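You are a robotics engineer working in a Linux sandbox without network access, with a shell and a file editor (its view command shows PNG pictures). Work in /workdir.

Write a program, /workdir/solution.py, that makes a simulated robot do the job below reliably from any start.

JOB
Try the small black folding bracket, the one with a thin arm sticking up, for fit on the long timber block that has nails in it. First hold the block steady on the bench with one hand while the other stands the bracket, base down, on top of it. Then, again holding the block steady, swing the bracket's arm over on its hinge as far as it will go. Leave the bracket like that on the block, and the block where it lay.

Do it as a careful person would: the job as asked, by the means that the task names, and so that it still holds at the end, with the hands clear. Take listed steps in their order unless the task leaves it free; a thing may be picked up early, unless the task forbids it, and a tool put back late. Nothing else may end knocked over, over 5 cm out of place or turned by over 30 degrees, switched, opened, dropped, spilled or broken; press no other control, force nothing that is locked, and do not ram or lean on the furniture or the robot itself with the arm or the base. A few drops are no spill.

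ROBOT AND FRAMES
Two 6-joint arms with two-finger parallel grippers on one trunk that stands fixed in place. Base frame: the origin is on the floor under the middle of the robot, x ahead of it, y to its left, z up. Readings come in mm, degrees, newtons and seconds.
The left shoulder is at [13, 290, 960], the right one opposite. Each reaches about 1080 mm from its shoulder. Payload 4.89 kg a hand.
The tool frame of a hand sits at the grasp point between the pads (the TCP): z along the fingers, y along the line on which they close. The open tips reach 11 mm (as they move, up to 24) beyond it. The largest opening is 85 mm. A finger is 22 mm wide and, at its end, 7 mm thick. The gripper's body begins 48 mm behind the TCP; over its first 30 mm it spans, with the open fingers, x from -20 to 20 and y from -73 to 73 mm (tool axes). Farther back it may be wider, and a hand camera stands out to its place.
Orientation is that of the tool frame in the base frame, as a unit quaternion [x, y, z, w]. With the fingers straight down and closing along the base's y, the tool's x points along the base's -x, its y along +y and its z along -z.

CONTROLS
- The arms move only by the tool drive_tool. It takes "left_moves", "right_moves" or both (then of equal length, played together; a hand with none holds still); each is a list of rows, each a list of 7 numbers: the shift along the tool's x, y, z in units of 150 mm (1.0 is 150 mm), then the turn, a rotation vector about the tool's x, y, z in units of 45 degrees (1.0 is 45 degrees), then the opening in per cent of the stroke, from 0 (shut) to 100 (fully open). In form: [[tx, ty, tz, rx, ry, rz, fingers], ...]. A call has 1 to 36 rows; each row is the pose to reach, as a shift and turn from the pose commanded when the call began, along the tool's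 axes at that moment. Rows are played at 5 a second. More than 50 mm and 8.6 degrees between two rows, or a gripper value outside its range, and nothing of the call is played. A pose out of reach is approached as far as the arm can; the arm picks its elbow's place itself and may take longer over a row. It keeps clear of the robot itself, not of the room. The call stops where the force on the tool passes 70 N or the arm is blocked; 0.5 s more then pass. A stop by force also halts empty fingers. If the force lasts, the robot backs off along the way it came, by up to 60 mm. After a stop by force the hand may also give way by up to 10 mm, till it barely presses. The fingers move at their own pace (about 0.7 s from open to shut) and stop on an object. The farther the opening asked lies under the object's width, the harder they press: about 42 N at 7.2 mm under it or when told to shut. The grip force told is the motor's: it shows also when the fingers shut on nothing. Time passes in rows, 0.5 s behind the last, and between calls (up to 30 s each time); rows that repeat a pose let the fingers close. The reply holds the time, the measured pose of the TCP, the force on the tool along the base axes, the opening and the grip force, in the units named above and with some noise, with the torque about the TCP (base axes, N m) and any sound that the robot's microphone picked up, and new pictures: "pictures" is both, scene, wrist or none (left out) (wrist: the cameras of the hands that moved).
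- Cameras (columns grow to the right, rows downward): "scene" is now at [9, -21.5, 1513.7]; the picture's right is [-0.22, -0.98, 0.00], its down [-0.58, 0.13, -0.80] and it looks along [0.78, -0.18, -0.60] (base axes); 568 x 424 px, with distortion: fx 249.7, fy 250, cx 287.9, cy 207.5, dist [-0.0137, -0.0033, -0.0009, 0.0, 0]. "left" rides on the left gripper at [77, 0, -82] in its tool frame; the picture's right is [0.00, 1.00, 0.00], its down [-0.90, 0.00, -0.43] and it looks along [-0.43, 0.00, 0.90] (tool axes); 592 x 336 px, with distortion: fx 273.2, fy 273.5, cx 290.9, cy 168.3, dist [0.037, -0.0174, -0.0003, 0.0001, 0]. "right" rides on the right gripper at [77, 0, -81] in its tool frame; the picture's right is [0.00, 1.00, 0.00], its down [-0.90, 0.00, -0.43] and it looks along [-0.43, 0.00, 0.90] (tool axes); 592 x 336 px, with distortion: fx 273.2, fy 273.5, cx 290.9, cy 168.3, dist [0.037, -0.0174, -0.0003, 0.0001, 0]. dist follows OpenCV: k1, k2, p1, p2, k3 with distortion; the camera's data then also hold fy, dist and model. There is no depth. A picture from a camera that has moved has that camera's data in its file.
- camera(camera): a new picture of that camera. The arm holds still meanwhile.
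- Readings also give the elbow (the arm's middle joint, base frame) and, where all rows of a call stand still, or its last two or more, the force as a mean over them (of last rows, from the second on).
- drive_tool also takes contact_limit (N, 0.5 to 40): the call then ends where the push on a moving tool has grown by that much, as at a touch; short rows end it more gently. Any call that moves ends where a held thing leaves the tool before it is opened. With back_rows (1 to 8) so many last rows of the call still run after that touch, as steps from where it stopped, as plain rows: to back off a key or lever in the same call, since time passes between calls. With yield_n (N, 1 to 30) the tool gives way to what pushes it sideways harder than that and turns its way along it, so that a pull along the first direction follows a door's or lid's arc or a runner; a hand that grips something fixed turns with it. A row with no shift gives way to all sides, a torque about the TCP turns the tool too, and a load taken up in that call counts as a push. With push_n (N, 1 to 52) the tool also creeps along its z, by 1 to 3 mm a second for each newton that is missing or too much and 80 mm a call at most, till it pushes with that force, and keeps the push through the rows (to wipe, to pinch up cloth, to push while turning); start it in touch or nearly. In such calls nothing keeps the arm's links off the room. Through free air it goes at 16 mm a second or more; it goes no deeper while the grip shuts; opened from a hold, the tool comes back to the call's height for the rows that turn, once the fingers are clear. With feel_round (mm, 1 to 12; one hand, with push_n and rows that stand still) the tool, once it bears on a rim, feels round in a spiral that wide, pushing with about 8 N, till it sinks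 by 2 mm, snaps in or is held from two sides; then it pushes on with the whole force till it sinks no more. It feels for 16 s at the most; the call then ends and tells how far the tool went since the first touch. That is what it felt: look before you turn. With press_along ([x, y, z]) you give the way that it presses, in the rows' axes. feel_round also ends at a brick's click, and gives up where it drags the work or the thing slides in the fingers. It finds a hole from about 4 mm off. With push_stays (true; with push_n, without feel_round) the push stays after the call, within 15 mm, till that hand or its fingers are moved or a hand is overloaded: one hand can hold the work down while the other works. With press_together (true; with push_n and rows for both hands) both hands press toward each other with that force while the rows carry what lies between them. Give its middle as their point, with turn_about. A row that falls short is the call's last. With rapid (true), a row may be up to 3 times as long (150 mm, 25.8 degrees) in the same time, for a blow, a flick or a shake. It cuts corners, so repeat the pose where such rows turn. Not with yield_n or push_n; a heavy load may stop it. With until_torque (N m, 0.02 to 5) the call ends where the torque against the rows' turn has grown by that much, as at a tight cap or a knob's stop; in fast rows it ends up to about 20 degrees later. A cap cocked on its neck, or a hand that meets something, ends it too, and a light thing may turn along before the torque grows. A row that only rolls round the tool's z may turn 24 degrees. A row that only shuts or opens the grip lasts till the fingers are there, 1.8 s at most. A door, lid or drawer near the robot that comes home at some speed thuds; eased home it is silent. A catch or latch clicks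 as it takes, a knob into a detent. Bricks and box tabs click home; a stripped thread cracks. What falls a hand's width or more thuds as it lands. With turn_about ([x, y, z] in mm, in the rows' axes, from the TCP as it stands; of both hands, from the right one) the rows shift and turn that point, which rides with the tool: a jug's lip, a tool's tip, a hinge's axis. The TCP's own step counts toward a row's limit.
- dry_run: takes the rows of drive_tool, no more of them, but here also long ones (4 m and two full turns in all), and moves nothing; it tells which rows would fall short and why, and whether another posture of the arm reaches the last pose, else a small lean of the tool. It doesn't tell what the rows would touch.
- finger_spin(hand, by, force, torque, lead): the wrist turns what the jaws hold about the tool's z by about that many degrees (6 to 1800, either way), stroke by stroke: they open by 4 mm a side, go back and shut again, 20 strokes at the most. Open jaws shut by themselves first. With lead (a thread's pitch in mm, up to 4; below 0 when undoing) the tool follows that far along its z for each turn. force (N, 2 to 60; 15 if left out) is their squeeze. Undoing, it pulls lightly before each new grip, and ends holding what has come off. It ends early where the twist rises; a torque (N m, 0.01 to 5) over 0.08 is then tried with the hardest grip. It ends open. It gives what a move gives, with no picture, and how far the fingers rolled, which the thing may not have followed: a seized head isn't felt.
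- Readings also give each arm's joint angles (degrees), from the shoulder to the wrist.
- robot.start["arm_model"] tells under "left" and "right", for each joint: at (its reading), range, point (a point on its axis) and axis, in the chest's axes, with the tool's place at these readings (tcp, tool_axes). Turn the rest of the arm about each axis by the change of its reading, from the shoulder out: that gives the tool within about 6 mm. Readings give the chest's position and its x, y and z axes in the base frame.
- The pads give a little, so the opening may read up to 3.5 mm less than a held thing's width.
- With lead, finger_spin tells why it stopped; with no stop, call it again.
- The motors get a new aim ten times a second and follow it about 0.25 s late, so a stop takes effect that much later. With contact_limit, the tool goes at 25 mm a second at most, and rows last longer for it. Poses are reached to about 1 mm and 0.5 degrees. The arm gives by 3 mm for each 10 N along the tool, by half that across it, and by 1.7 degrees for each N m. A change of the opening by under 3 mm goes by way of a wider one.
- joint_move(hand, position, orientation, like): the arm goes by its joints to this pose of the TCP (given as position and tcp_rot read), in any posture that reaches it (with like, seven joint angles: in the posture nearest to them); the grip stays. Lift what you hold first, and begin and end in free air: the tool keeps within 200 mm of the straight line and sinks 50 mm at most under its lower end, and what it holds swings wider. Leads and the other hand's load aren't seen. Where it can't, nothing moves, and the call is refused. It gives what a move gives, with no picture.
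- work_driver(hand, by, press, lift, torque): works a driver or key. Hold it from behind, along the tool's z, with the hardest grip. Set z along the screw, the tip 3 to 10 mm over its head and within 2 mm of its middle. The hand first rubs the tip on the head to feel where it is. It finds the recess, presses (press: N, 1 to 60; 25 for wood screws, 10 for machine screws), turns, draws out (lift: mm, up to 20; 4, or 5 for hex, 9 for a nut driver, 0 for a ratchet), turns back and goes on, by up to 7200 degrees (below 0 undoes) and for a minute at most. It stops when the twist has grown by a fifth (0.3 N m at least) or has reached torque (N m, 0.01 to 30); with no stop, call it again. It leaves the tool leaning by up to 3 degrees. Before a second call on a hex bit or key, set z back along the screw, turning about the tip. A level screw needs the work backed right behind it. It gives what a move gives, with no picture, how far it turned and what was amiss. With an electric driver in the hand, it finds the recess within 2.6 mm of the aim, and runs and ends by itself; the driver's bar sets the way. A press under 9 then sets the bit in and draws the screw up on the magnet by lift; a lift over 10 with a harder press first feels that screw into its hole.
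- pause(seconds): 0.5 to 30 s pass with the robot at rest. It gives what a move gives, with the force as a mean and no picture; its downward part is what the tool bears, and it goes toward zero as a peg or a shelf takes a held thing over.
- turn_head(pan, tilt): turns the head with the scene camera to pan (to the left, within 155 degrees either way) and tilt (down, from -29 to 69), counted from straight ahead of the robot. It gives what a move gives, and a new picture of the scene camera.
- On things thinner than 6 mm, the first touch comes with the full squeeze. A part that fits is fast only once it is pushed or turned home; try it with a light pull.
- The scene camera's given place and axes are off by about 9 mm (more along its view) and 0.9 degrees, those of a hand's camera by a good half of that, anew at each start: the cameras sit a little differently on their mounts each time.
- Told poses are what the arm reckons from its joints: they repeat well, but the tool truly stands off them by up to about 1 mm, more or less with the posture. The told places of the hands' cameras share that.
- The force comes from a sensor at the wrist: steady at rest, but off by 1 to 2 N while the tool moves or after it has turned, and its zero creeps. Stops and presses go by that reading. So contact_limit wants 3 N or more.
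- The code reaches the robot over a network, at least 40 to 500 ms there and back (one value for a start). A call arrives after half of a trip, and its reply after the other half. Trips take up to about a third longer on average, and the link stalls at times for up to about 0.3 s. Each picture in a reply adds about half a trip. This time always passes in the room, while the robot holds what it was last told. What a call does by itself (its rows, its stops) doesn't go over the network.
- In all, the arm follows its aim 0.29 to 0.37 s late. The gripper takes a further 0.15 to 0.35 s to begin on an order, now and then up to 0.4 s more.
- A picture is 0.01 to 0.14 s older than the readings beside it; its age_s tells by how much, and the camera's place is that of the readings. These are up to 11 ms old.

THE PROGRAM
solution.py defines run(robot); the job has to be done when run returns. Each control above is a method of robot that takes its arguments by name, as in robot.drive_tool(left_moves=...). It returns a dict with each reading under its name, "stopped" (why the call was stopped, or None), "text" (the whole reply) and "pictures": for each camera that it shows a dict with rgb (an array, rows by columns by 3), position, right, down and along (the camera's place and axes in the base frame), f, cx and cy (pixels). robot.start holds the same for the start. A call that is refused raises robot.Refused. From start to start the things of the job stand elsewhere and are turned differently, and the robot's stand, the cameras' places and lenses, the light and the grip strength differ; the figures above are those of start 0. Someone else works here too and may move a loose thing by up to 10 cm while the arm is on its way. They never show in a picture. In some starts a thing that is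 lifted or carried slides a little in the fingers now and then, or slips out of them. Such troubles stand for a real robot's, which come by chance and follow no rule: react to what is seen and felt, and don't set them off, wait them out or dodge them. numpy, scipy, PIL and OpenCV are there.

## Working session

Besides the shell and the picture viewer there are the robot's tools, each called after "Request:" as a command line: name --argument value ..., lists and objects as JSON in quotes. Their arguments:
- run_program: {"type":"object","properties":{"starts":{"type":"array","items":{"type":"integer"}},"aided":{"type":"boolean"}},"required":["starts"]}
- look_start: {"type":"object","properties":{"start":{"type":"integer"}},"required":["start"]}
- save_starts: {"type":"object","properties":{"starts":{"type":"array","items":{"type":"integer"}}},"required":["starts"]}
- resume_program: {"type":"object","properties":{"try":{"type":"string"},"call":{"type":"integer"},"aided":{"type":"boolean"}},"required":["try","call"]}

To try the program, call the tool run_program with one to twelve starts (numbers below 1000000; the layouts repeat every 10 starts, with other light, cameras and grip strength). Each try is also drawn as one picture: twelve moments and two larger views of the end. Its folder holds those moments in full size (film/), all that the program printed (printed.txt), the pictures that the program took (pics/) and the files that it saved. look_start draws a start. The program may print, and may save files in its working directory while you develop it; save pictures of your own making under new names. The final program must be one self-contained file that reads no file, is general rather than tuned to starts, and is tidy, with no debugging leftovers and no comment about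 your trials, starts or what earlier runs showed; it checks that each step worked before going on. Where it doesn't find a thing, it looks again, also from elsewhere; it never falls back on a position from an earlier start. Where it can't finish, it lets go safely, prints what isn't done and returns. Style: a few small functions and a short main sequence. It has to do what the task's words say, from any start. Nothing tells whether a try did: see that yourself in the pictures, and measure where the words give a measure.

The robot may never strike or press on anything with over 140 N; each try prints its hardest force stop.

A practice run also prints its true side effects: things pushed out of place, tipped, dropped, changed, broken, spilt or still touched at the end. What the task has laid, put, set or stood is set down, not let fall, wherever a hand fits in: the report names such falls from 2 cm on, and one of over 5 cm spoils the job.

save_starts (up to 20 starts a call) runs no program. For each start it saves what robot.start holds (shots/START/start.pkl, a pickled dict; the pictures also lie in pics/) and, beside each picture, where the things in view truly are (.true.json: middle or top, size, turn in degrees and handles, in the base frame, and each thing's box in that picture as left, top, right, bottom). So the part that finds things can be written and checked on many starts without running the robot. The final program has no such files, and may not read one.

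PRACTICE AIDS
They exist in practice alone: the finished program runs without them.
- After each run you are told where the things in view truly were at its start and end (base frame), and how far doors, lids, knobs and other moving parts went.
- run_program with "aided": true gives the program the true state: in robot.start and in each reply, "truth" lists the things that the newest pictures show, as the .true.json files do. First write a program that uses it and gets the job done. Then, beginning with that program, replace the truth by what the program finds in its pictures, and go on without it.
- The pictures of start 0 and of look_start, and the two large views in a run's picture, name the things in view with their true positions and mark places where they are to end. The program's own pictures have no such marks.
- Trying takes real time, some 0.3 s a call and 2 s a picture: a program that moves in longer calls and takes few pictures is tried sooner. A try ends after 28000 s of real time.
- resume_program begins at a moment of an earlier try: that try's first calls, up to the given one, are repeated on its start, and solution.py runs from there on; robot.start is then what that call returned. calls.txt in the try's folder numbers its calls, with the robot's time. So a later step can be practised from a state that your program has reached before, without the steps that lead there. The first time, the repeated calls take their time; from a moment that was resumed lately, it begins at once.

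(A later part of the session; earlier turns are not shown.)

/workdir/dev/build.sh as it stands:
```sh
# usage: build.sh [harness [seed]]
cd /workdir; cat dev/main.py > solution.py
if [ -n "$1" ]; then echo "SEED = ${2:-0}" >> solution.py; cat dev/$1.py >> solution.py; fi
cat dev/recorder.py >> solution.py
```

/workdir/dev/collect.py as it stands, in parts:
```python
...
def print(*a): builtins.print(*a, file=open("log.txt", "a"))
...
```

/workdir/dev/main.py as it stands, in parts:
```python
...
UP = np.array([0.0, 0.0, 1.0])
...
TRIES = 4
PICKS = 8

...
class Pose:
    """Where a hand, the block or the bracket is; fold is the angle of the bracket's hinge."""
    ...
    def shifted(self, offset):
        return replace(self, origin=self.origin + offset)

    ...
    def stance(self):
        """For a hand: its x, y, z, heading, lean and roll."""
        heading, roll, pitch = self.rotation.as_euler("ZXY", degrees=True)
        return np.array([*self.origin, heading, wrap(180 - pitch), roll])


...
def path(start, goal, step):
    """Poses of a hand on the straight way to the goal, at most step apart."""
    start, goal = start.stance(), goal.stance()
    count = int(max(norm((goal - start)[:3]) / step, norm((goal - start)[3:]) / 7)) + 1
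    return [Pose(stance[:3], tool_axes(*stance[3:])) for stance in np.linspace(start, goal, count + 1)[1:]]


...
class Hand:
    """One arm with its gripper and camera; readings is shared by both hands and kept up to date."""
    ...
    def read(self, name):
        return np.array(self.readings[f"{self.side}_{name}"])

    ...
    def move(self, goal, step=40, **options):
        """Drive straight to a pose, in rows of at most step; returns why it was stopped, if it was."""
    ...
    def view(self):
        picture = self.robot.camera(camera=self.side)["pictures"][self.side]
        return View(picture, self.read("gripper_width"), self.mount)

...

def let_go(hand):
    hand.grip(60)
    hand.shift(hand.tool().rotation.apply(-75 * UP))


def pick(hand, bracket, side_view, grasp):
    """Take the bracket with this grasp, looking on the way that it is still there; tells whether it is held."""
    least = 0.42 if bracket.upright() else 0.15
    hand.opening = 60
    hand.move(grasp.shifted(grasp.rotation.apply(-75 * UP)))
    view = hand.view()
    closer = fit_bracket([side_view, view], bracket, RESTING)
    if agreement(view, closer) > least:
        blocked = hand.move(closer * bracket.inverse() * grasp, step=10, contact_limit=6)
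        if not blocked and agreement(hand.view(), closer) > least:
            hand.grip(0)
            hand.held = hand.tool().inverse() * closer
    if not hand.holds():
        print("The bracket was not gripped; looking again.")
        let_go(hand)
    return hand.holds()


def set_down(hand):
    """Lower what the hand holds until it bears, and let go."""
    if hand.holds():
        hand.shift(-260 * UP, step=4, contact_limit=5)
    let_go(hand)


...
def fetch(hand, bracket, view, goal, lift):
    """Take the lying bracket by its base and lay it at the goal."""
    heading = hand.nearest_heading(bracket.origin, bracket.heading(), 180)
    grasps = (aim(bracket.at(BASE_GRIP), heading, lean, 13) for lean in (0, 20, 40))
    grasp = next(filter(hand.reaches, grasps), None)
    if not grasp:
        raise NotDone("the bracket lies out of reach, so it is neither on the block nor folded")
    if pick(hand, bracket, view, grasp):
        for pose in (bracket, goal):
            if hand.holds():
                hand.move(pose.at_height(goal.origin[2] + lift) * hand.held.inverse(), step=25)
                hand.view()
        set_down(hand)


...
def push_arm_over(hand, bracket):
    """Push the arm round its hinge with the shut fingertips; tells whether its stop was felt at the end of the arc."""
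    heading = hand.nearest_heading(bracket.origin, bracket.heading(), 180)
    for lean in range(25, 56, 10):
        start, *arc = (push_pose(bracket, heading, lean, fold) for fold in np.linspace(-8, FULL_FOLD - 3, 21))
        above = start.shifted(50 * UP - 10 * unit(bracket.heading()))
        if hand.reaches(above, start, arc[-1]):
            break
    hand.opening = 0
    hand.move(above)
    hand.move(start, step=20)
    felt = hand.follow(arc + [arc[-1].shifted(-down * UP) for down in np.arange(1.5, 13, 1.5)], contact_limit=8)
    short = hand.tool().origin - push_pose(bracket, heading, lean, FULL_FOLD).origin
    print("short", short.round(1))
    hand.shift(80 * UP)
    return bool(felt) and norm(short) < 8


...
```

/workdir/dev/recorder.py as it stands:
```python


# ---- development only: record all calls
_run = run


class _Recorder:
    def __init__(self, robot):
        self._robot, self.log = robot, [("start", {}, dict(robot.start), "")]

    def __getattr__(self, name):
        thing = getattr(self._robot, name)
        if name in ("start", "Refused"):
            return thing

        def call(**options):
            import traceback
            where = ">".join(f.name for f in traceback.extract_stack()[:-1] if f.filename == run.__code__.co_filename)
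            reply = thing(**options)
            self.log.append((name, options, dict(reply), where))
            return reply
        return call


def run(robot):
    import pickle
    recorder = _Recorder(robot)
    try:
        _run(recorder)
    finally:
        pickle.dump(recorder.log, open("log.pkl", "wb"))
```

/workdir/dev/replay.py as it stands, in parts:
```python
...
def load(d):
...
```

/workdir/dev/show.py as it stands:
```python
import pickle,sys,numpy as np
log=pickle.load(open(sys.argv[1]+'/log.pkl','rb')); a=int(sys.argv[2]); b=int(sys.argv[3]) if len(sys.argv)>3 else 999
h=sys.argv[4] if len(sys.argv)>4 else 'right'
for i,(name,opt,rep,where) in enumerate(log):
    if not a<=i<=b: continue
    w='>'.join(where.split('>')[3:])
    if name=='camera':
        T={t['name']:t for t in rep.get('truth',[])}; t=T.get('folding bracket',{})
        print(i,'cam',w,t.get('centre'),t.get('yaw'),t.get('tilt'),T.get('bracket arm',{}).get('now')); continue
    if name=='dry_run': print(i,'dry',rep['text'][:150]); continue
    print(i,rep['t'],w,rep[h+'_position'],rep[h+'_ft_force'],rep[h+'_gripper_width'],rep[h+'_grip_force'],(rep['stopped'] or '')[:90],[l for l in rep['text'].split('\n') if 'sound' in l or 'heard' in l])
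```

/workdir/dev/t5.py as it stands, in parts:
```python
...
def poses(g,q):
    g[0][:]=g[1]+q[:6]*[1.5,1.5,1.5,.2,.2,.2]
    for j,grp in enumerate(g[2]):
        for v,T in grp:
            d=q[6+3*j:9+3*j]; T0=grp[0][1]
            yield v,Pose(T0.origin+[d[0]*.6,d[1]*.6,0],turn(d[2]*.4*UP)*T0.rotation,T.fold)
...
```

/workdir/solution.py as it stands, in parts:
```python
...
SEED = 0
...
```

Request:
run_program --starts '[115,111,117,118]' --aided true

```text
start 115: the program ran to its end; ended at 274 s after 95 calls; force stops 0; side effects: none; picture: runs/018_start115/film.png
truly, at the start (base frame, mm): timber block middle [633.0, 191.0, 975.0], turned 91.0 degrees; folding bracket middle [557.0, -285.0, 958.0], turned 69.0 degrees; bracket arm middle [549.0, -306.0, 995.0], turned to 0.0 degrees (shut 0.0, open 55.0); started nail middle [634.0, 91.0, 1017.0], slid to 0.0 (shut 0.0, open 28.0); beech dowel middle [633.0, 181.0, 1010.0], slid to 0.0 (shut 0.0, open 25.0)
truly, at the end (base frame, mm): timber block middle [633.0, 191.0, 975.0], turned 90.0 degrees; folding bracket middle [639.0, 140.0, 1028.0], turned -134.0 degrees; bracket arm middle [639.0, 141.0, 1035.0], turned to 55.0 degrees (shut 0.0, open 55.0); rusty nail middle [633.0, 281.0, 998.0], slid to 0.0 (shut 0.0, open 30.0); beech dowel middle [633.0, 181.0, 1010.0], slid to 0.0 (shut 0.0, open 25.0); started nail middle [634.0, 91.0, 1017.0], slid to 0.0 (shut 0.0, open 28.0); broad plastic scraper middle [826.0, 247.0, 942.0], turned -87.0 degrees; orange flat screwdriver middle [830.0, 48.0, 953.0], turned -86.0 degrees; shaft handwheel middle [950.0, 97.0, 1019.0], turned to -0.0 degrees (shut 0.0, open 360.0); microfibre cloth middle [953.0, 497.0,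 943.0], its own corners [[788.0, 666.0, 944.0], [785.0, 343.0, 943.0], [1108.0, 334.0, 944.0], [1111.0, 658.0, 943.0]], 100% lying open; socket cap screw middle [898.0, -246.0, 1037.0], turned to 0.0 degrees (shut 0.0, open 360.0)
truly, parts that move: bracket arm turns from 0 (shut) to 55 (open) degrees: 0 at the start, 0 to 55 on the way, 55 at the end; started nail slides from 0 (shut) to 28 (open) mm: 0 at the start, 0 to 0 on the way, 0 at the end; beech dowel slides from 0 (shut) to 25 (open) mm: 0 at the start, 0 to 0 on the way, 0 at the end; rusty nail slides from 0 (shut) to 30 (open) mm: 0 at the start, 0 to 0 on the way, 0 at the end; socket cap screw turns from 0 (shut) to 360 (open) degrees: 0 at the start, 0 to 0 on the way, 0 at the end; shaft handwheel turns from 0 (shut) to 360 (open) degrees: -0 at the start, -0 to -0 on the way, -0 at the end; hex cover bolt turns from 0 (shut) to 180 (open) degrees: 0 at the start, 0 to 0 on the way, 0 at the end; split pin slides from 0 (shut) to 26 (open) mm: -0 at the start, -0 to -0 on the way, -0 at the end
The bracket lies on its side.
The bracket lies on its side.
short [ 0.5  1.3 -0.2]

start 111: the program ran to its end; ended at 188 s after 76 calls; force stops 0; side effects: none; picture: runs/018_start111/film.png
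truly, at the start (base frame, mm): timber block middle [719.0, 83.0, 975.0], turned -94.0 degrees; folding bracket middle [806.0, -144.0, 958.0], turned -116.0 degrees; bracket arm middle [815.0, -124.0, 995.0], turned to 0.0 degrees (shut 0.0, open 55.0); beech dowel middle [720.0, 93.0, 1010.0], slid to 0.0 (shut 0.0, open 25.0); rusty nail middle [712.0, -7.0, 998.0], slid to 0.0 (shut 0.0, open 30.0); started nail middle [727.0, 183.0, 1017.0], slid to 0.0 (shut 0.0, open 28.0)
truly, at the end (base frame, mm): timber block middle [719.0, 83.0, 975.0], turned -95.0 degrees; folding bracket middle [720.0, 48.0, 1028.0], turned -139.0 degrees; bracket arm middle [720.0, 48.0, 1035.0], turned to 55.0 degrees (shut 0.0, open 55.0); started nail middle [727.0, 183.0, 1017.0], slid to -0.0 (shut 0.0, open 28.0); beech dowel middle [720.0, 93.0, 1010.0], slid to 0.0 (shut 0.0, open 25.0); rusty nail middle [712.0, -6.0, 998.0], slid to 0.0 (shut 0.0, open 30.0); broad plastic scraper middle [926.0, 248.0, 942.0], turned -87.0 degrees; orange flat screwdriver middle [930.0, 48.0, 953.0], turned -86.0 degrees; shaft handwheel middle [1050.0, 97.0, 1019.0], turned to -0.0 degrees (shut 0.0, open 360.0)
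truly, parts that move: bracket arm turns from 0 (shut) to 55 (open) degrees: 0 at the start, 0 to 55 on the way, 55 at the end; beech dowel slides from 0 (shut) to 25 (open) mm: 0 at the start, 0 to 0 on the way, 0 at the end; rusty nail slides from 0 (shut) to 30 (open) mm: 0 at the start, 0 to 0 on the way, 0 at the end; started nail slides from 0 (shut) to 28 (open) mm: 0 at the start, 0 to 0 on the way, -0 at the end; shaft handwheel turns from 0 (shut) to 360 (open) degrees: -0 at the start, -0 to -0 on the way, -0 at the end; gearbox cover slides from -1 (shut) to 1 (open) mm: 0 at the start, 0 to 0 on the way, 0 at the end; hex cover bolt turns from 0 (shut) to 180 (open) degrees: 0 at the start, 0 to 0 on the way, 0 at the end; socket cap screw turns from 0 (shut) to 360 (open) degrees: 0 at the start, 0 to 0 on the way, 0 at the end
The bracket slipped out of the fingers.
short [ 0.5  0.4 -1.4]

start 117: the program ran to its end; ended at 141 s after 64 calls; force stops 0; side effects: none; picture: runs/018_start117/film.png
truly, at the start (base frame, mm): timber block middle [694.0, 121.0, 975.0], turned -59.0 degrees; folding bracket middle [714.0, -401.0, 958.0], turned -123.0 degrees; bracket arm middle [726.0, -383.0, 995.0], turned to 0.0 degrees (shut 0.0, open 55.0); started nail middle [643.0, 207.0, 1017.0], slid to 0.0 (shut 0.0, open 28.0)
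truly, at the end (base frame, mm): timber block middle [694.0, 121.0, 975.0], turned -59.0 degrees; folding bracket middle [717.0, 96.0, 1028.0], turned -104.0 degrees; bracket arm middle [718.0, 96.0, 1035.0], turned to 55.0 degrees (shut 0.0, open 55.0); started nail middle [643.0, 207.0, 1017.0], slid to 0.0 (shut 0.0, open 28.0); beech dowel middle [689.0, 130.0, 1010.0], slid to 0.0 (shut 0.0, open 25.0); broad plastic scraper middle [876.0, 198.0, 942.0], turned -87.0 degrees; orange flat screwdriver middle [880.0, -2.0, 953.0], turned -86.0 degrees; shaft handwheel middle [1000.0, 47.0, 1019.0], turned to -0.0 degrees (shut 0.0, open 360.0)
truly, parts that move: bracket arm turns from 0 (shut) to 55 (open) degrees: 0 at the start, 0 to 55 on the way, 55 at the end; started nail slides from 0 (shut) to 28 (open) mm: 0 at the start, 0 to 0 on the way, 0 at the end; beech dowel slides from 0 (shut) to 25 (open) mm: 0 at the start, 0 to 0 on the way, 0 at the end; rusty nail slides from 0 (shut) to 30 (open) mm: 0 at the start, 0 to 0 on the way, -0 at the end; shaft handwheel turns from 0 (shut) to 360 (open) degrees: -0 at the start, -0 to -0 on the way, -0 at the end; gearbox cover slides from -1 (shut) to 1 (open) mm: 0 at the start, 0 to 0 on the way, 0 at the end; filler pipe turns from 0 (shut) to 180 (open) degrees: 0 at the start, 0 to 0 on the way, 0 at the end; socket cap screw turns from 0 (shut) to 360 (open) degrees: 0 at the start, 0 to 0 on the way, 0 at the end
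short [-0.3  0.4  0.1]

start 118: the program ran to its end; ended at 199 s after 51 calls; force stops 0; side effects: fold bracket tipped; fold bracket on the floor; fold bracket was dropped, not set down; picture: runs/018_start118/film.png
truly, at the start (base frame, mm): timber block middle [701.0, 261.0, 975.0], turned 61.0 degrees; folding bracket middle [636.0, -355.0, 958.0], turned -87.0 degrees; bracket arm middle [635.0, -333.0, 995.0], turned to 0.0 degrees (shut 0.0, open 55.0); started nail middle [653.0, 173.0, 1017.0], slid to 0.0 (shut 0.0, open 28.0); black combination spanner middle [876.0, -234.0, 942.0], turned -84.0 degrees; beech dowel middle [696.0, 252.0, 1010.0], slid to 0.0 (shut 0.0, open 25.0); gearbox cover middle [990.0, -240.0, 1028.0], slid to 0.0 (shut -1.0, open 1.0)
truly, at the end (base frame, mm): timber block middle [701.0, 261.0, 975.0], turned 61.0 degrees; rusty nail middle [744.0, 340.0, 998.0], slid to 0.0 (shut 0.0, open 30.0); beech dowel middle [696.0, 252.0, 1010.0], slid to 0.0 (shut 0.0, open 25.0); started nail middle [653.0, 173.0, 1017.0], slid to 0.0 (shut 0.0, open 28.0); broad plastic scraper middle [876.0, 197.0, 942.0], turned -87.0 degrees; microfibre cloth middle [1003.0, 447.0, 943.0], its own corners [[838.0, 616.0, 944.0], [835.0, 293.0, 943.0], [1158.0, 284.0, 944.0], [1161.0, 608.0, 943.0]], 100% lying open; orange flat screwdriver middle [880.0, -2.0, 953.0], turned -86.0 degrees; shaft handwheel middle [1000.0, 47.0, 1019.0], turned to -0.0 degrees (shut 0.0, open 360.0)
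truly, parts that move: bracket arm turns from 0 (shut) to 55 (open) degrees: 0 at the start, 0 to 6.7 on the way, 6.7 at the end; started nail slides from 0 (shut) to 28 (open) mm: 0 at the start, 0 to 0 on the way, 0 at the end; beech dowel slides from 0 (shut) to 25 (open) mm: 0 at the start, 0 to 0 on the way, 0 at the end; gearbox cover slides from -1 (shut) to 1 (open) mm: 0 at the start, 0 to 0 on the way, 0 at the end; rusty nail slides from 0 (shut) to 30 (open) mm: 0 at the start, 0 to 0 on the way, 0 at the end; shaft handwheel turns from 0 (shut) to 360 (open) degrees: -0 at the start, -0 to -0 on the way, -0 at the end; socket cap screw turns from 0 (shut) to 360 (open) degrees: 0 at the start, 0 to 0 on the way, 0 at the end; hex cover bolt turns from 0 (shut) to 180 (open) degrees: 0 at the start, 0 to 0 on the way, 0 at the end
Not done: the bracket is not to be seen, so it is neither on the block nor folded
```

```bash
cd /workdir && sed -i "s/if now!=last: o.append/if now!=last and 'bring' not in w: o.append/" dev/story.py && python dev/story.py '018_*' | cut -c1-1100
```

```text
018_start111 20 find [806,-144,958]y-116 t0 f0.0 | 27 grip 8.1 | 29  STOP 12 (right hand): the held thing left the tool; the comm | 33 find [793,-134,958]y-164 t0 f23.6 | 41 grip 8.1 | 42 carry/bring STOP 6 (right hand): the held thing left the tool; the comma | 46 find [790,-134,958]y-163 t0 f26.3 | 54 grip 8.1 | 66 find/close_view [720,48,1028]y-139 t0 f22.4 | 73 find/close_view [720,48,1028]y-139 t0 f55.0
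018_start115 20 find [557,-285,958]y69 t0 f0.0 | 27 grip 8.1 | 34 find [579,-138,956]y84 t90 f0.5 | 42 grip 26.8 | 44 fetch [580,-138,981]y85 t90 f0.5 | 47 fetch [643,-220,980]y-139 t90 f0.5 | 52 find [643,-219,956]y-139 t90 f0.5 | 59 grip 24.1 | 61 tip_up [622,-192,958]y-139 t0 f0.3 | 65 find [622,-192,958]y-139 t0 f0.4 | 73 grip 8.1 | 92 find/close_view [639,140,1028]y-134 t0 f55.0
018_start117 20 find [714,-401,958]y-123 t0 f0.0 | 27 grip 8.0 | 29  SHORT | 32 set_down SHORT | 34 find [777,-239,958]y-132 t0 f2.6 | 42 grip 8.0 | 54 find/close_view [717,96,1028]y-104 t0 f0.7 | 61 find/close_view [717,96,1028]y-104 t0 f55.0
018_start118 20 find [636,-355,958]y-87 t0 f0.0 | 27 grip 7.9 | 34 find [6,-532,16]y-180 t90 f6.7
```

```bash
cd /workdir && python dev/show.py runs/018_start118 27 34 | cut -c1-200; python dev/story.py '018_start111' >/dev/null; python - <<'E'
import pickle
log=pickle.load(open('/workdir/runs/018_start111/log.pkl','rb'))
for i in range(54,66):
    n,o,r,w=log[i]
    if n=='camera':
        T={t['name']:t for t in r['truth']}; print(i,T['folding bracket']['centre'],T['folding bracket']['tilt'],T['bracket arm']['now'])
    else: print(i,r['right_position'],r['right_ft_force'],r['right_joint angles'][3],(r['stopped'] or '')[:50])
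E
```

```text
27 42.9 pick>grip>follow [634.8, -342.2, 1022.9] [0.9, 0.2, 0.6] 7.9 42.7  []
28 43.8 shift>move>follow [634.3, -342.1, 1058.6] [0.6, -0.2, -2.8] 7.9 42.7  []
29 47.4 move>follow [567.6, -63.2, 1034.9] [2.2, 3.3, -6.6] 7.9 42.6  []
30 49.6 set_down>shift>move>follow [567.6, -63.3, 1012.1] [-0.2, 0.6, -2.4] 7.9 42.4 stopped in row 8 (right hand): the force on the tool changed by as much as was asked; the  []
31 52.1 set_down>let_go>grip>follow [566.9, -63.4, 1012.5] [-0.2, 0.4, 0.4] 50.8 0.0  ['heard: thud, thud, thud']
32 53.2 set_down>let_go>shift>move>follow [553.7, -112.2, 1067.2] [0.1, 1.0, 0.1] 50.8 0.0  []
33 55.5 stand_bracket>find_bracket>look_from>move>follow [559.8, -210.6, 1330.4] [-0.8, -1.3, 0.7] 85.1 0.1  []
34 cam stand_bracket>find_bracket>look_from>view [6.0, -532.0, 16.0] -180.0 90 6.7
54 [774.7, -137.0, 1004.1] [-0.1, 0.4, 0.6] 84.6 
55 [774.6, -136.5, 1135.1] [0.5, 0.0, -2.8] 71.3 
56 [790.0, -132.0, 1085.0] 6 21.0
57 [710.8, 40.6, 1139.2] [1.0, 0.7, -2.6] 59.4 
58 [720.0, 48.0, 1088.0] 2 20.8
59 [710.7, 40.5, 1092.4] [-0.1, -0.1, -2.0] 65.3 
60 [720.0, 48.0, 1041.0] 2 20.6
61 [710.2, 40.4, 1078.4] [0.6, -0.4, -2.0] 67.1 stopped in row 11 (right hand): the force on the t
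62 [720.0, 48.0, 1028.0] 0 22.3
63 [710.5, 40.3, 1078.6] [-0.5, -0.2, -0.1] 67.0 
64 [690.4, 23.9, 1148.7] [0.1, -0.3, -0.7] 63.8 
65 [605.1, 59.0, 1201.5] [-0.3, -2.8, -0.6] 58.2 
```

```bash
cd /workdir && python - <<'E'
s=open('dev/main.py').read()
def rep(a,b,n=1):
    global s
    assert s.count(a)==n,(a,s.count(a))
    s=s.replace(a,b)
rep('''                hand.view()
        set_down(hand)''','''        set_down(hand)''')
rep('''        hand.view()
        let_go(hand)''','''        let_go(hand)''')
rep('''    print("short", short.round(1))
''','')
rep('''    if pick(hand, bracket, view, grasp):
        for pose in (bracket, goal):''','''    hand.move(grasp.shifted(150 * UP))
    if pick(hand, bracket, view, grasp):
        for pose in (bracket, goal):''')
rep('PICKS = 8','PICKS = 20')
open('dev/main.py','w').write(s)
E
cat > dev/leaner.py <<'E'


# ---- development only: pretend that small leans do not reach
_reaches = Hand.reaches
Hand.reaches = lambda self, *poses: poses[0].stance()[4] > SEED - 1 and _reaches(self, *poses)
E
python - <<'E'
import pickle,sys; sys.path.insert(0,'/workdir/dev')
from main import *
for d in ('014_start114','014_start106','018_start117','018_start111'):
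    log=pickle.load(open(f'/workdir/runs/{d}/log.pkl','rb'))
    print(d,[(w.split('>')[4],Pose(np.zeros(3),Rotation.from_quat(r['right_tcp_rot'])).stance()[3:5].round().tolist(),round(r['right_joint angles'][3])) for n,o,r,w in log if n=='drive_tool' and ('carry>let_go>grip' in w or w.endswith('push_arm_over>follow'))])
E
sh dev/build.sh leaner 55
```

```text
014_start114 [('let_go', [54.0, 25.0], 46), ('follow', [53.0, 25.0], 40)]
014_start106 [('let_go', [71.0, 26.0], 44), ('follow', [71.0, 35.0], 68)]
018_start117 [('carry', [76.0, 23.0], 50), ('follow', [77.0, 25.0], 62)]
018_start111 [('carry', [16.0, 25.0], 70), ('carry', [41.0, 20.0], 67), ('follow', [40.0, 25.0], 77)]
```

Request:
run_program --starts '[114,112]' --aided true

```text
start 114: the program ran to its end; ended at 89 s after 50 calls; force stops 0; side effects: none; picture: runs/019_start114/film.png
truly, at the start (base frame, mm): timber block middle [712.0, 244.0, 975.0], turned -81.0 degrees; folding bracket middle [781.0, -189.0, 958.0], turned 37.0 degrees; bracket arm middle [763.0, -202.0, 995.0], turned to 0.0 degrees (shut 0.0, open 55.0); black combination spanner middle [876.0, -184.0, 942.0], turned -84.0 degrees
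truly, at the end (base frame, mm): timber block middle [712.0, 244.0, 975.0], turned -81.0 degrees; folding bracket middle [714.0, 199.0, 1028.0], turned 54.0 degrees; bracket arm middle [714.0, 198.0, 1035.0], turned to 55.0 degrees (shut 0.0, open 55.0); started nail middle [697.0, 343.0, 1017.0], slid to 0.0 (shut 0.0, open 28.0); beech dowel middle [711.0, 254.0, 1010.0], slid to 0.0 (shut 0.0, open 25.0); rusty nail middle [726.0, 155.0, 998.0], slid to 0.0 (shut 0.0, open 30.0); broad plastic scraper middle [876.0, 247.0, 942.0], turned -87.0 degrees; orange flat screwdriver middle [880.0, 48.0, 953.0], turned -86.0 degrees; microfibre cloth middle [1003.0, 497.0, 943.0], its own corners [[838.0, 666.0, 944.0], [835.0, 343.0, 943.0], [1158.0, 334.0, 944.0], [1161.0, 658.0, 943.0]], 100% lying open; shaft handwheel middle [1000.0, 97.0, 1019.0], turned to -0.0 degrees (shut 0.0, open 360.0)
truly, parts that move: bracket arm turns from 0 (shut) to 55 (open) degrees: 0 at the start, 0 to 55 on the way, 55 at the end; beech dowel slides from 0 (shut) to 25 (open) mm: 0 at the start, 0 to 0 on the way, 0 at the end; rusty nail slides from 0 (shut) to 30 (open) mm: 0 at the start, 0 to 0 on the way, 0 at the end; started nail slides from 0 (shut) to 28 (open) mm: 0 at the start, 0 to 0 on the way, 0 at the end; shaft handwheel turns from 0 (shut) to 360 (open) degrees: -0 at the start, -0 to -0 on the way, -0 at the end; hex cover bolt turns from 0 (shut) to 180 (open) degrees: 0 at the start, 0 to 0 on the way, 0 at the end; socket cap screw turns from 0 (shut) to 360 (open) degrees: 0 at the start, 0 to 0 on the way, 0 at the end; gearbox cover slides from -1 (shut) to 1 (open) mm: 0 at the start, 0 to 0 on the way, 0 at the end

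start 112: the program ran to its end; ended at 83 s after 50 calls; force stops 0; side effects: none; picture: runs/019_start112/film.png
truly, at the start (base frame, mm): timber block middle [636.0, 166.0, 975.0], turned 101.0 degrees; folding bracket middle [703.0, -189.0, 958.0], turned -56.0 degrees; bracket arm middle [690.0, -171.0, 995.0], turned to 0.0 degrees (shut 0.0, open 55.0); beech dowel middle [638.0, 156.0, 1010.0], slid to 0.0 (shut 0.0, open 25.0); started nail middle [654.0, 68.0, 1017.0], slid to 0.0 (shut 0.0, open 28.0); rusty nail middle [619.0, 254.0, 998.0], slid to 0.0 (shut 0.0, open 30.0)
truly, at the end (base frame, mm): timber block middle [636.0, 166.0, 975.0], turned 101.0 degrees; folding bracket middle [644.0, 106.0, 1028.0], turned 56.0 degrees; bracket arm middle [643.0, 105.0, 1035.0], turned to 55.0 degrees (shut 0.0, open 55.0); rusty nail middle [620.0, 255.0, 998.0], slid to 0.0 (shut 0.0, open 30.0); beech dowel middle [638.0, 156.0, 1010.0], slid to 0.0 (shut 0.0, open 25.0); started nail middle [654.0, 68.0, 1017.0], slid to -0.0 (shut 0.0, open 28.0); broad plastic scraper middle [826.0, 248.0, 942.0], turned -87.0 degrees; orange flat screwdriver middle [830.0, 48.0, 953.0], turned -86.0 degrees; shaft handwheel middle [950.0, 97.0, 1019.0], turned to -0.0 degrees (shut 0.0, open 360.0); socket cap screw middle [898.0, -246.0, 1037.0], turned to 0.0 degrees (shut 0.0, open 360.0)
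truly, parts that move: bracket arm turns from 0 (shut) to 55 (open) degrees: 0 at the start, 0 to 55 on the way, 55 at the end; beech dowel slides from 0 (shut) to 25 (open) mm: 0 at the start, 0 to 0 on the way, 0 at the end; started nail slides from 0 (shut) to 28 (open) mm: 0 at the start, 0 to 0 on the way, -0 at the end; rusty nail slides from 0 (shut) to 30 (open) mm: 0 at the start, 0 to 0 on the way, 0 at the end; socket cap screw turns from 0 (shut) to 360 (open) degrees: 0 at the start, 0 to 0 on the way, 0 at the end; shaft handwheel turns from 0 (shut) to 360 (open) degrees: -0 at the start, -0 to -0 on the way, -0 at the end; gearbox cover slides from -1 (shut) to 1 (open) mm: 0 at the start, 0 to 0 on the way, 0 at the end; filler pipe turns from 0 (shut) to 180 (open) degrees: 0 at the start, 0 to 0 on the way, 0 at the end
```

```bash
cd /workdir && python dev/story.py '019_*' | cut -c1-900
```

```text
019_start112 20 find [703,-189,958]y-56 t0 f0.0 | 28 grip 7.9 | 47 find/close_view [644,106,1028]y56 t0 f55.0
019_start114 20 find [781,-189,958]y37 t0 f0.0 | 28 grip 8.1 | 40 find/close_view [714,199,1028]y54 t0 f0.1 | 47 find/close_view [714,199,1028]y54 t0 f55.0
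```

Request:
run_program --starts '[106,117]' --aided true

```text
start 106: the program ran to its end; ended at 93 s after 50 calls; force stops 0; side effects: none; picture: runs/020_start106/film.png
truly, at the start (base frame, mm): timber block middle [666.0, 222.0, 975.0], turned -65.0 degrees; folding bracket middle [633.0, -78.0, 958.0], turned 131.0 degrees; bracket arm middle [648.0, -94.0, 995.0], turned to 0.0 degrees (shut 0.0, open 55.0); started nail middle [623.0, 312.0, 1017.0], slid to 0.0 (shut 0.0, open 28.0); beech dowel middle [662.0, 231.0, 1010.0], slid to 0.0 (shut 0.0, open 25.0); broad plastic scraper middle [826.0, 247.0, 942.0], turned -87.0 degrees
truly, at the end (base frame, mm): timber block middle [666.0, 222.0, 975.0], turned -65.0 degrees; folding bracket middle [686.0, 196.0, 1028.0], turned -109.0 degrees; bracket arm middle [687.0, 197.0, 1035.0], turned to 55.0 degrees (shut 0.0, open 55.0); started nail middle [623.0, 312.0, 1017.0], slid to 0.0 (shut 0.0, open 28.0); beech dowel middle [662.0, 231.0, 1010.0], slid to -0.0 (shut 0.0, open 25.0); rusty nail middle [705.0, 141.0, 998.0], slid to 0.0 (shut 0.0, open 30.0); broad plastic scraper middle [826.0, 247.0, 942.0], turned -87.0 degrees; orange flat screwdriver middle [830.0, 48.0, 953.0], turned -86.0 degrees; socket cap screw middle [898.0, -246.0, 1037.0], turned to 0.0 degrees (shut 0.0, open 360.0); shaft handwheel middle [950.0, 97.0, 1019.0], turned to -0.0 degrees (shut 0.0, open 360.0)
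truly, parts that move: bracket arm turns from 0 (shut) to 55 (open) degrees: 0 at the start, 0 to 55 on the way, 55 at the end; started nail slides from 0 (shut) to 28 (open) mm: 0 at the start, 0 to 0 on the way, 0 at the end; beech dowel slides from 0 (shut) to 25 (open) mm: 0 at the start, 0 to 0 on the way, -0 at the end; rusty nail slides from 0 (shut) to 30 (open) mm: 0 at the start, 0 to 0 on the way, 0 at the end; socket cap screw turns from 0 (shut) to 360 (open) degrees: 0 at the start, 0 to 0 on the way, 0 at the end; shaft handwheel turns from 0 (shut) to 360 (open) degrees: -0 at the start, -0 to -0 on the way, -0 at the end; gearbox cover slides from -1 (shut) to 1 (open) mm: 0 at the start, 0 to 0 on the way, 0 at the end; hex cover bolt turns from 0 (shut) to 180 (open) degrees: 0 at the start, 0 to 0 on the way, 0 at the end

start 117: the program ran to its end; ended at 88 s after 50 calls; force stops 0; side effects: none; picture: runs/020_start117/film.png
truly, at the start (base frame, mm): timber block middle [694.0, 121.0, 975.0], turned -59.0 degrees; folding bracket middle [714.0, -401.0, 958.0], turned -123.0 degrees; bracket arm middle [726.0, -383.0, 995.0], turned to 0.0 degrees (shut 0.0, open 55.0); started nail middle [643.0, 207.0, 1017.0], slid to 0.0 (shut 0.0, open 28.0)
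truly, at the end (base frame, mm): timber block middle [694.0, 121.0, 975.0], turned -59.0 degrees; folding bracket middle [718.0, 98.0, 1028.0], turned -104.0 degrees; bracket arm middle [718.0, 99.0, 1035.0], turned to 55.0 degrees (shut 0.0, open 55.0); started nail middle [643.0, 207.0, 1017.0], slid to -0.0 (shut 0.0, open 28.0); beech dowel middle [689.0, 129.0, 1010.0], slid to 0.0 (shut 0.0, open 25.0); broad plastic scraper middle [876.0, 198.0, 942.0], turned -87.0 degrees; orange flat screwdriver middle [880.0, -2.0, 953.0], turned -86.0 degrees; shaft handwheel middle [1000.0, 47.0, 1019.0], turned to -0.0 degrees (shut 0.0, open 360.0)
truly, parts that move: bracket arm turns from 0 (shut) to 55 (open) degrees: 0 at the start, 0 to 55 on the way, 55 at the end; started nail slides from 0 (shut) to 28 (open) mm: 0 at the start, 0 to 0 on the way, -0 at the end; beech dowel slides from 0 (shut) to 25 (open) mm: 0 at the start, 0 to 0 on the way, 0 at the end; rusty nail slides from 0 (shut) to 30 (open) mm: 0 at the start, 0 to 0 on the way, 0 at the end; shaft handwheel turns from 0 (shut) to 360 (open) degrees: -0 at the start, -0 to -0 on the way, -0 at the end; gearbox cover slides from -1 (shut) to 1 (open) mm: 0 at the start, 0 to 0 on the way, 0 at the end; filler pipe turns from 0 (shut) to 180 (open) degrees: 0 at the start, 0 to 0 on the way, 0 at the end; socket cap screw turns from 0 (shut) to 360 (open) degrees: 0 at the start, 0 to 0 on the way, 0 at the end
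```

```bash
cd /workdir && python dev/story.py '020_*' | cut -c1-900; python dev/show.py runs/020_start117 36 48 | cut -c1-190
```

```text
020_start106 20 find [633,-78,958]y131 t0 f0.0 | 28 grip 8.1 | 40 find/close_view [686,195,1028]y-109 t0 f0.7 | 47 find/close_view [686,196,1028]y-109 t0 f55.0
020_start117 20 find [714,-401,958]y-123 t0 f0.0 | 28 grip 8.0 | 40 find/close_view [717,95,1028]y-104 t0 f0.6 | 47 find/close_view [718,98,1028]y-104 t0 f55.0
36 cam carry>bring>view [717.0, 96.0, 1028.0] -104.0 0 0.6
37 65.1 carry>let_go>grip>follow [719.7, 101.5, 1093.0] [-1.4, -0.1, 0.0] 51.2 0.1  []
38 66.2 carry>let_go>shift>move>follow [704.5, 41.3, 1135.7] [-0.9, 0.6, -0.5] 51.2 0.0  []
39 68.8 find_bracket>close_view>look_at>look_from>move>follow [620.1, 37.4, 1201.0] [-0.4, 1.4, 1.0] 85.1 0.0  []
40 cam find_bracket>close_view>look_at>look_from>view [717.0, 95.0, 1028.0] -104.0 0 0.6
41 dry every row is in reach
42 71.6 push_arm_over>move>follow [726.5, 126.4, 1157.0] [-1.4, 0.1, 0.0] 0.0 22.1  []
43 72.9 push_arm_over>move>follow [724.0, 116.3, 1108.3] [-0.9, -0.1, 0.6] 0.0 22.1  []
44 79.6 push_arm_over>follow [708.6, 52.3, 1071.6] [0.4, 0.7, 0.6] 0.0 23.3 stopped in row 27 (right hand): the force on the tool changed by as much as was asked; the []
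45 80.9 push_arm_over>shift>move>follow [709.1, 52.7, 1151.0] [0.3, 0.0, -0.1] 0.0 21.5  []
46 83.5 find_bracket>close_view>look_at>look_from>move>follow [622.2, 37.3, 1200.7] [0.1, 1.0, 1.2] 85.1 0.2  []
47 cam find_bracket>close_view>look_at>look_from>view [718.0, 98.0, 1028.0] -104.0 0 55.0
48 84.5 shift>move>follow [622.1, 37.2, 1200.8] [0.5, 1.3, 1.9] 85.1 0.1  []
```

```bash
cd /workdir && sh dev/build.sh && python -c "import solution" && wc -l dev/main.py
```

```text
748 dev/main.py
```

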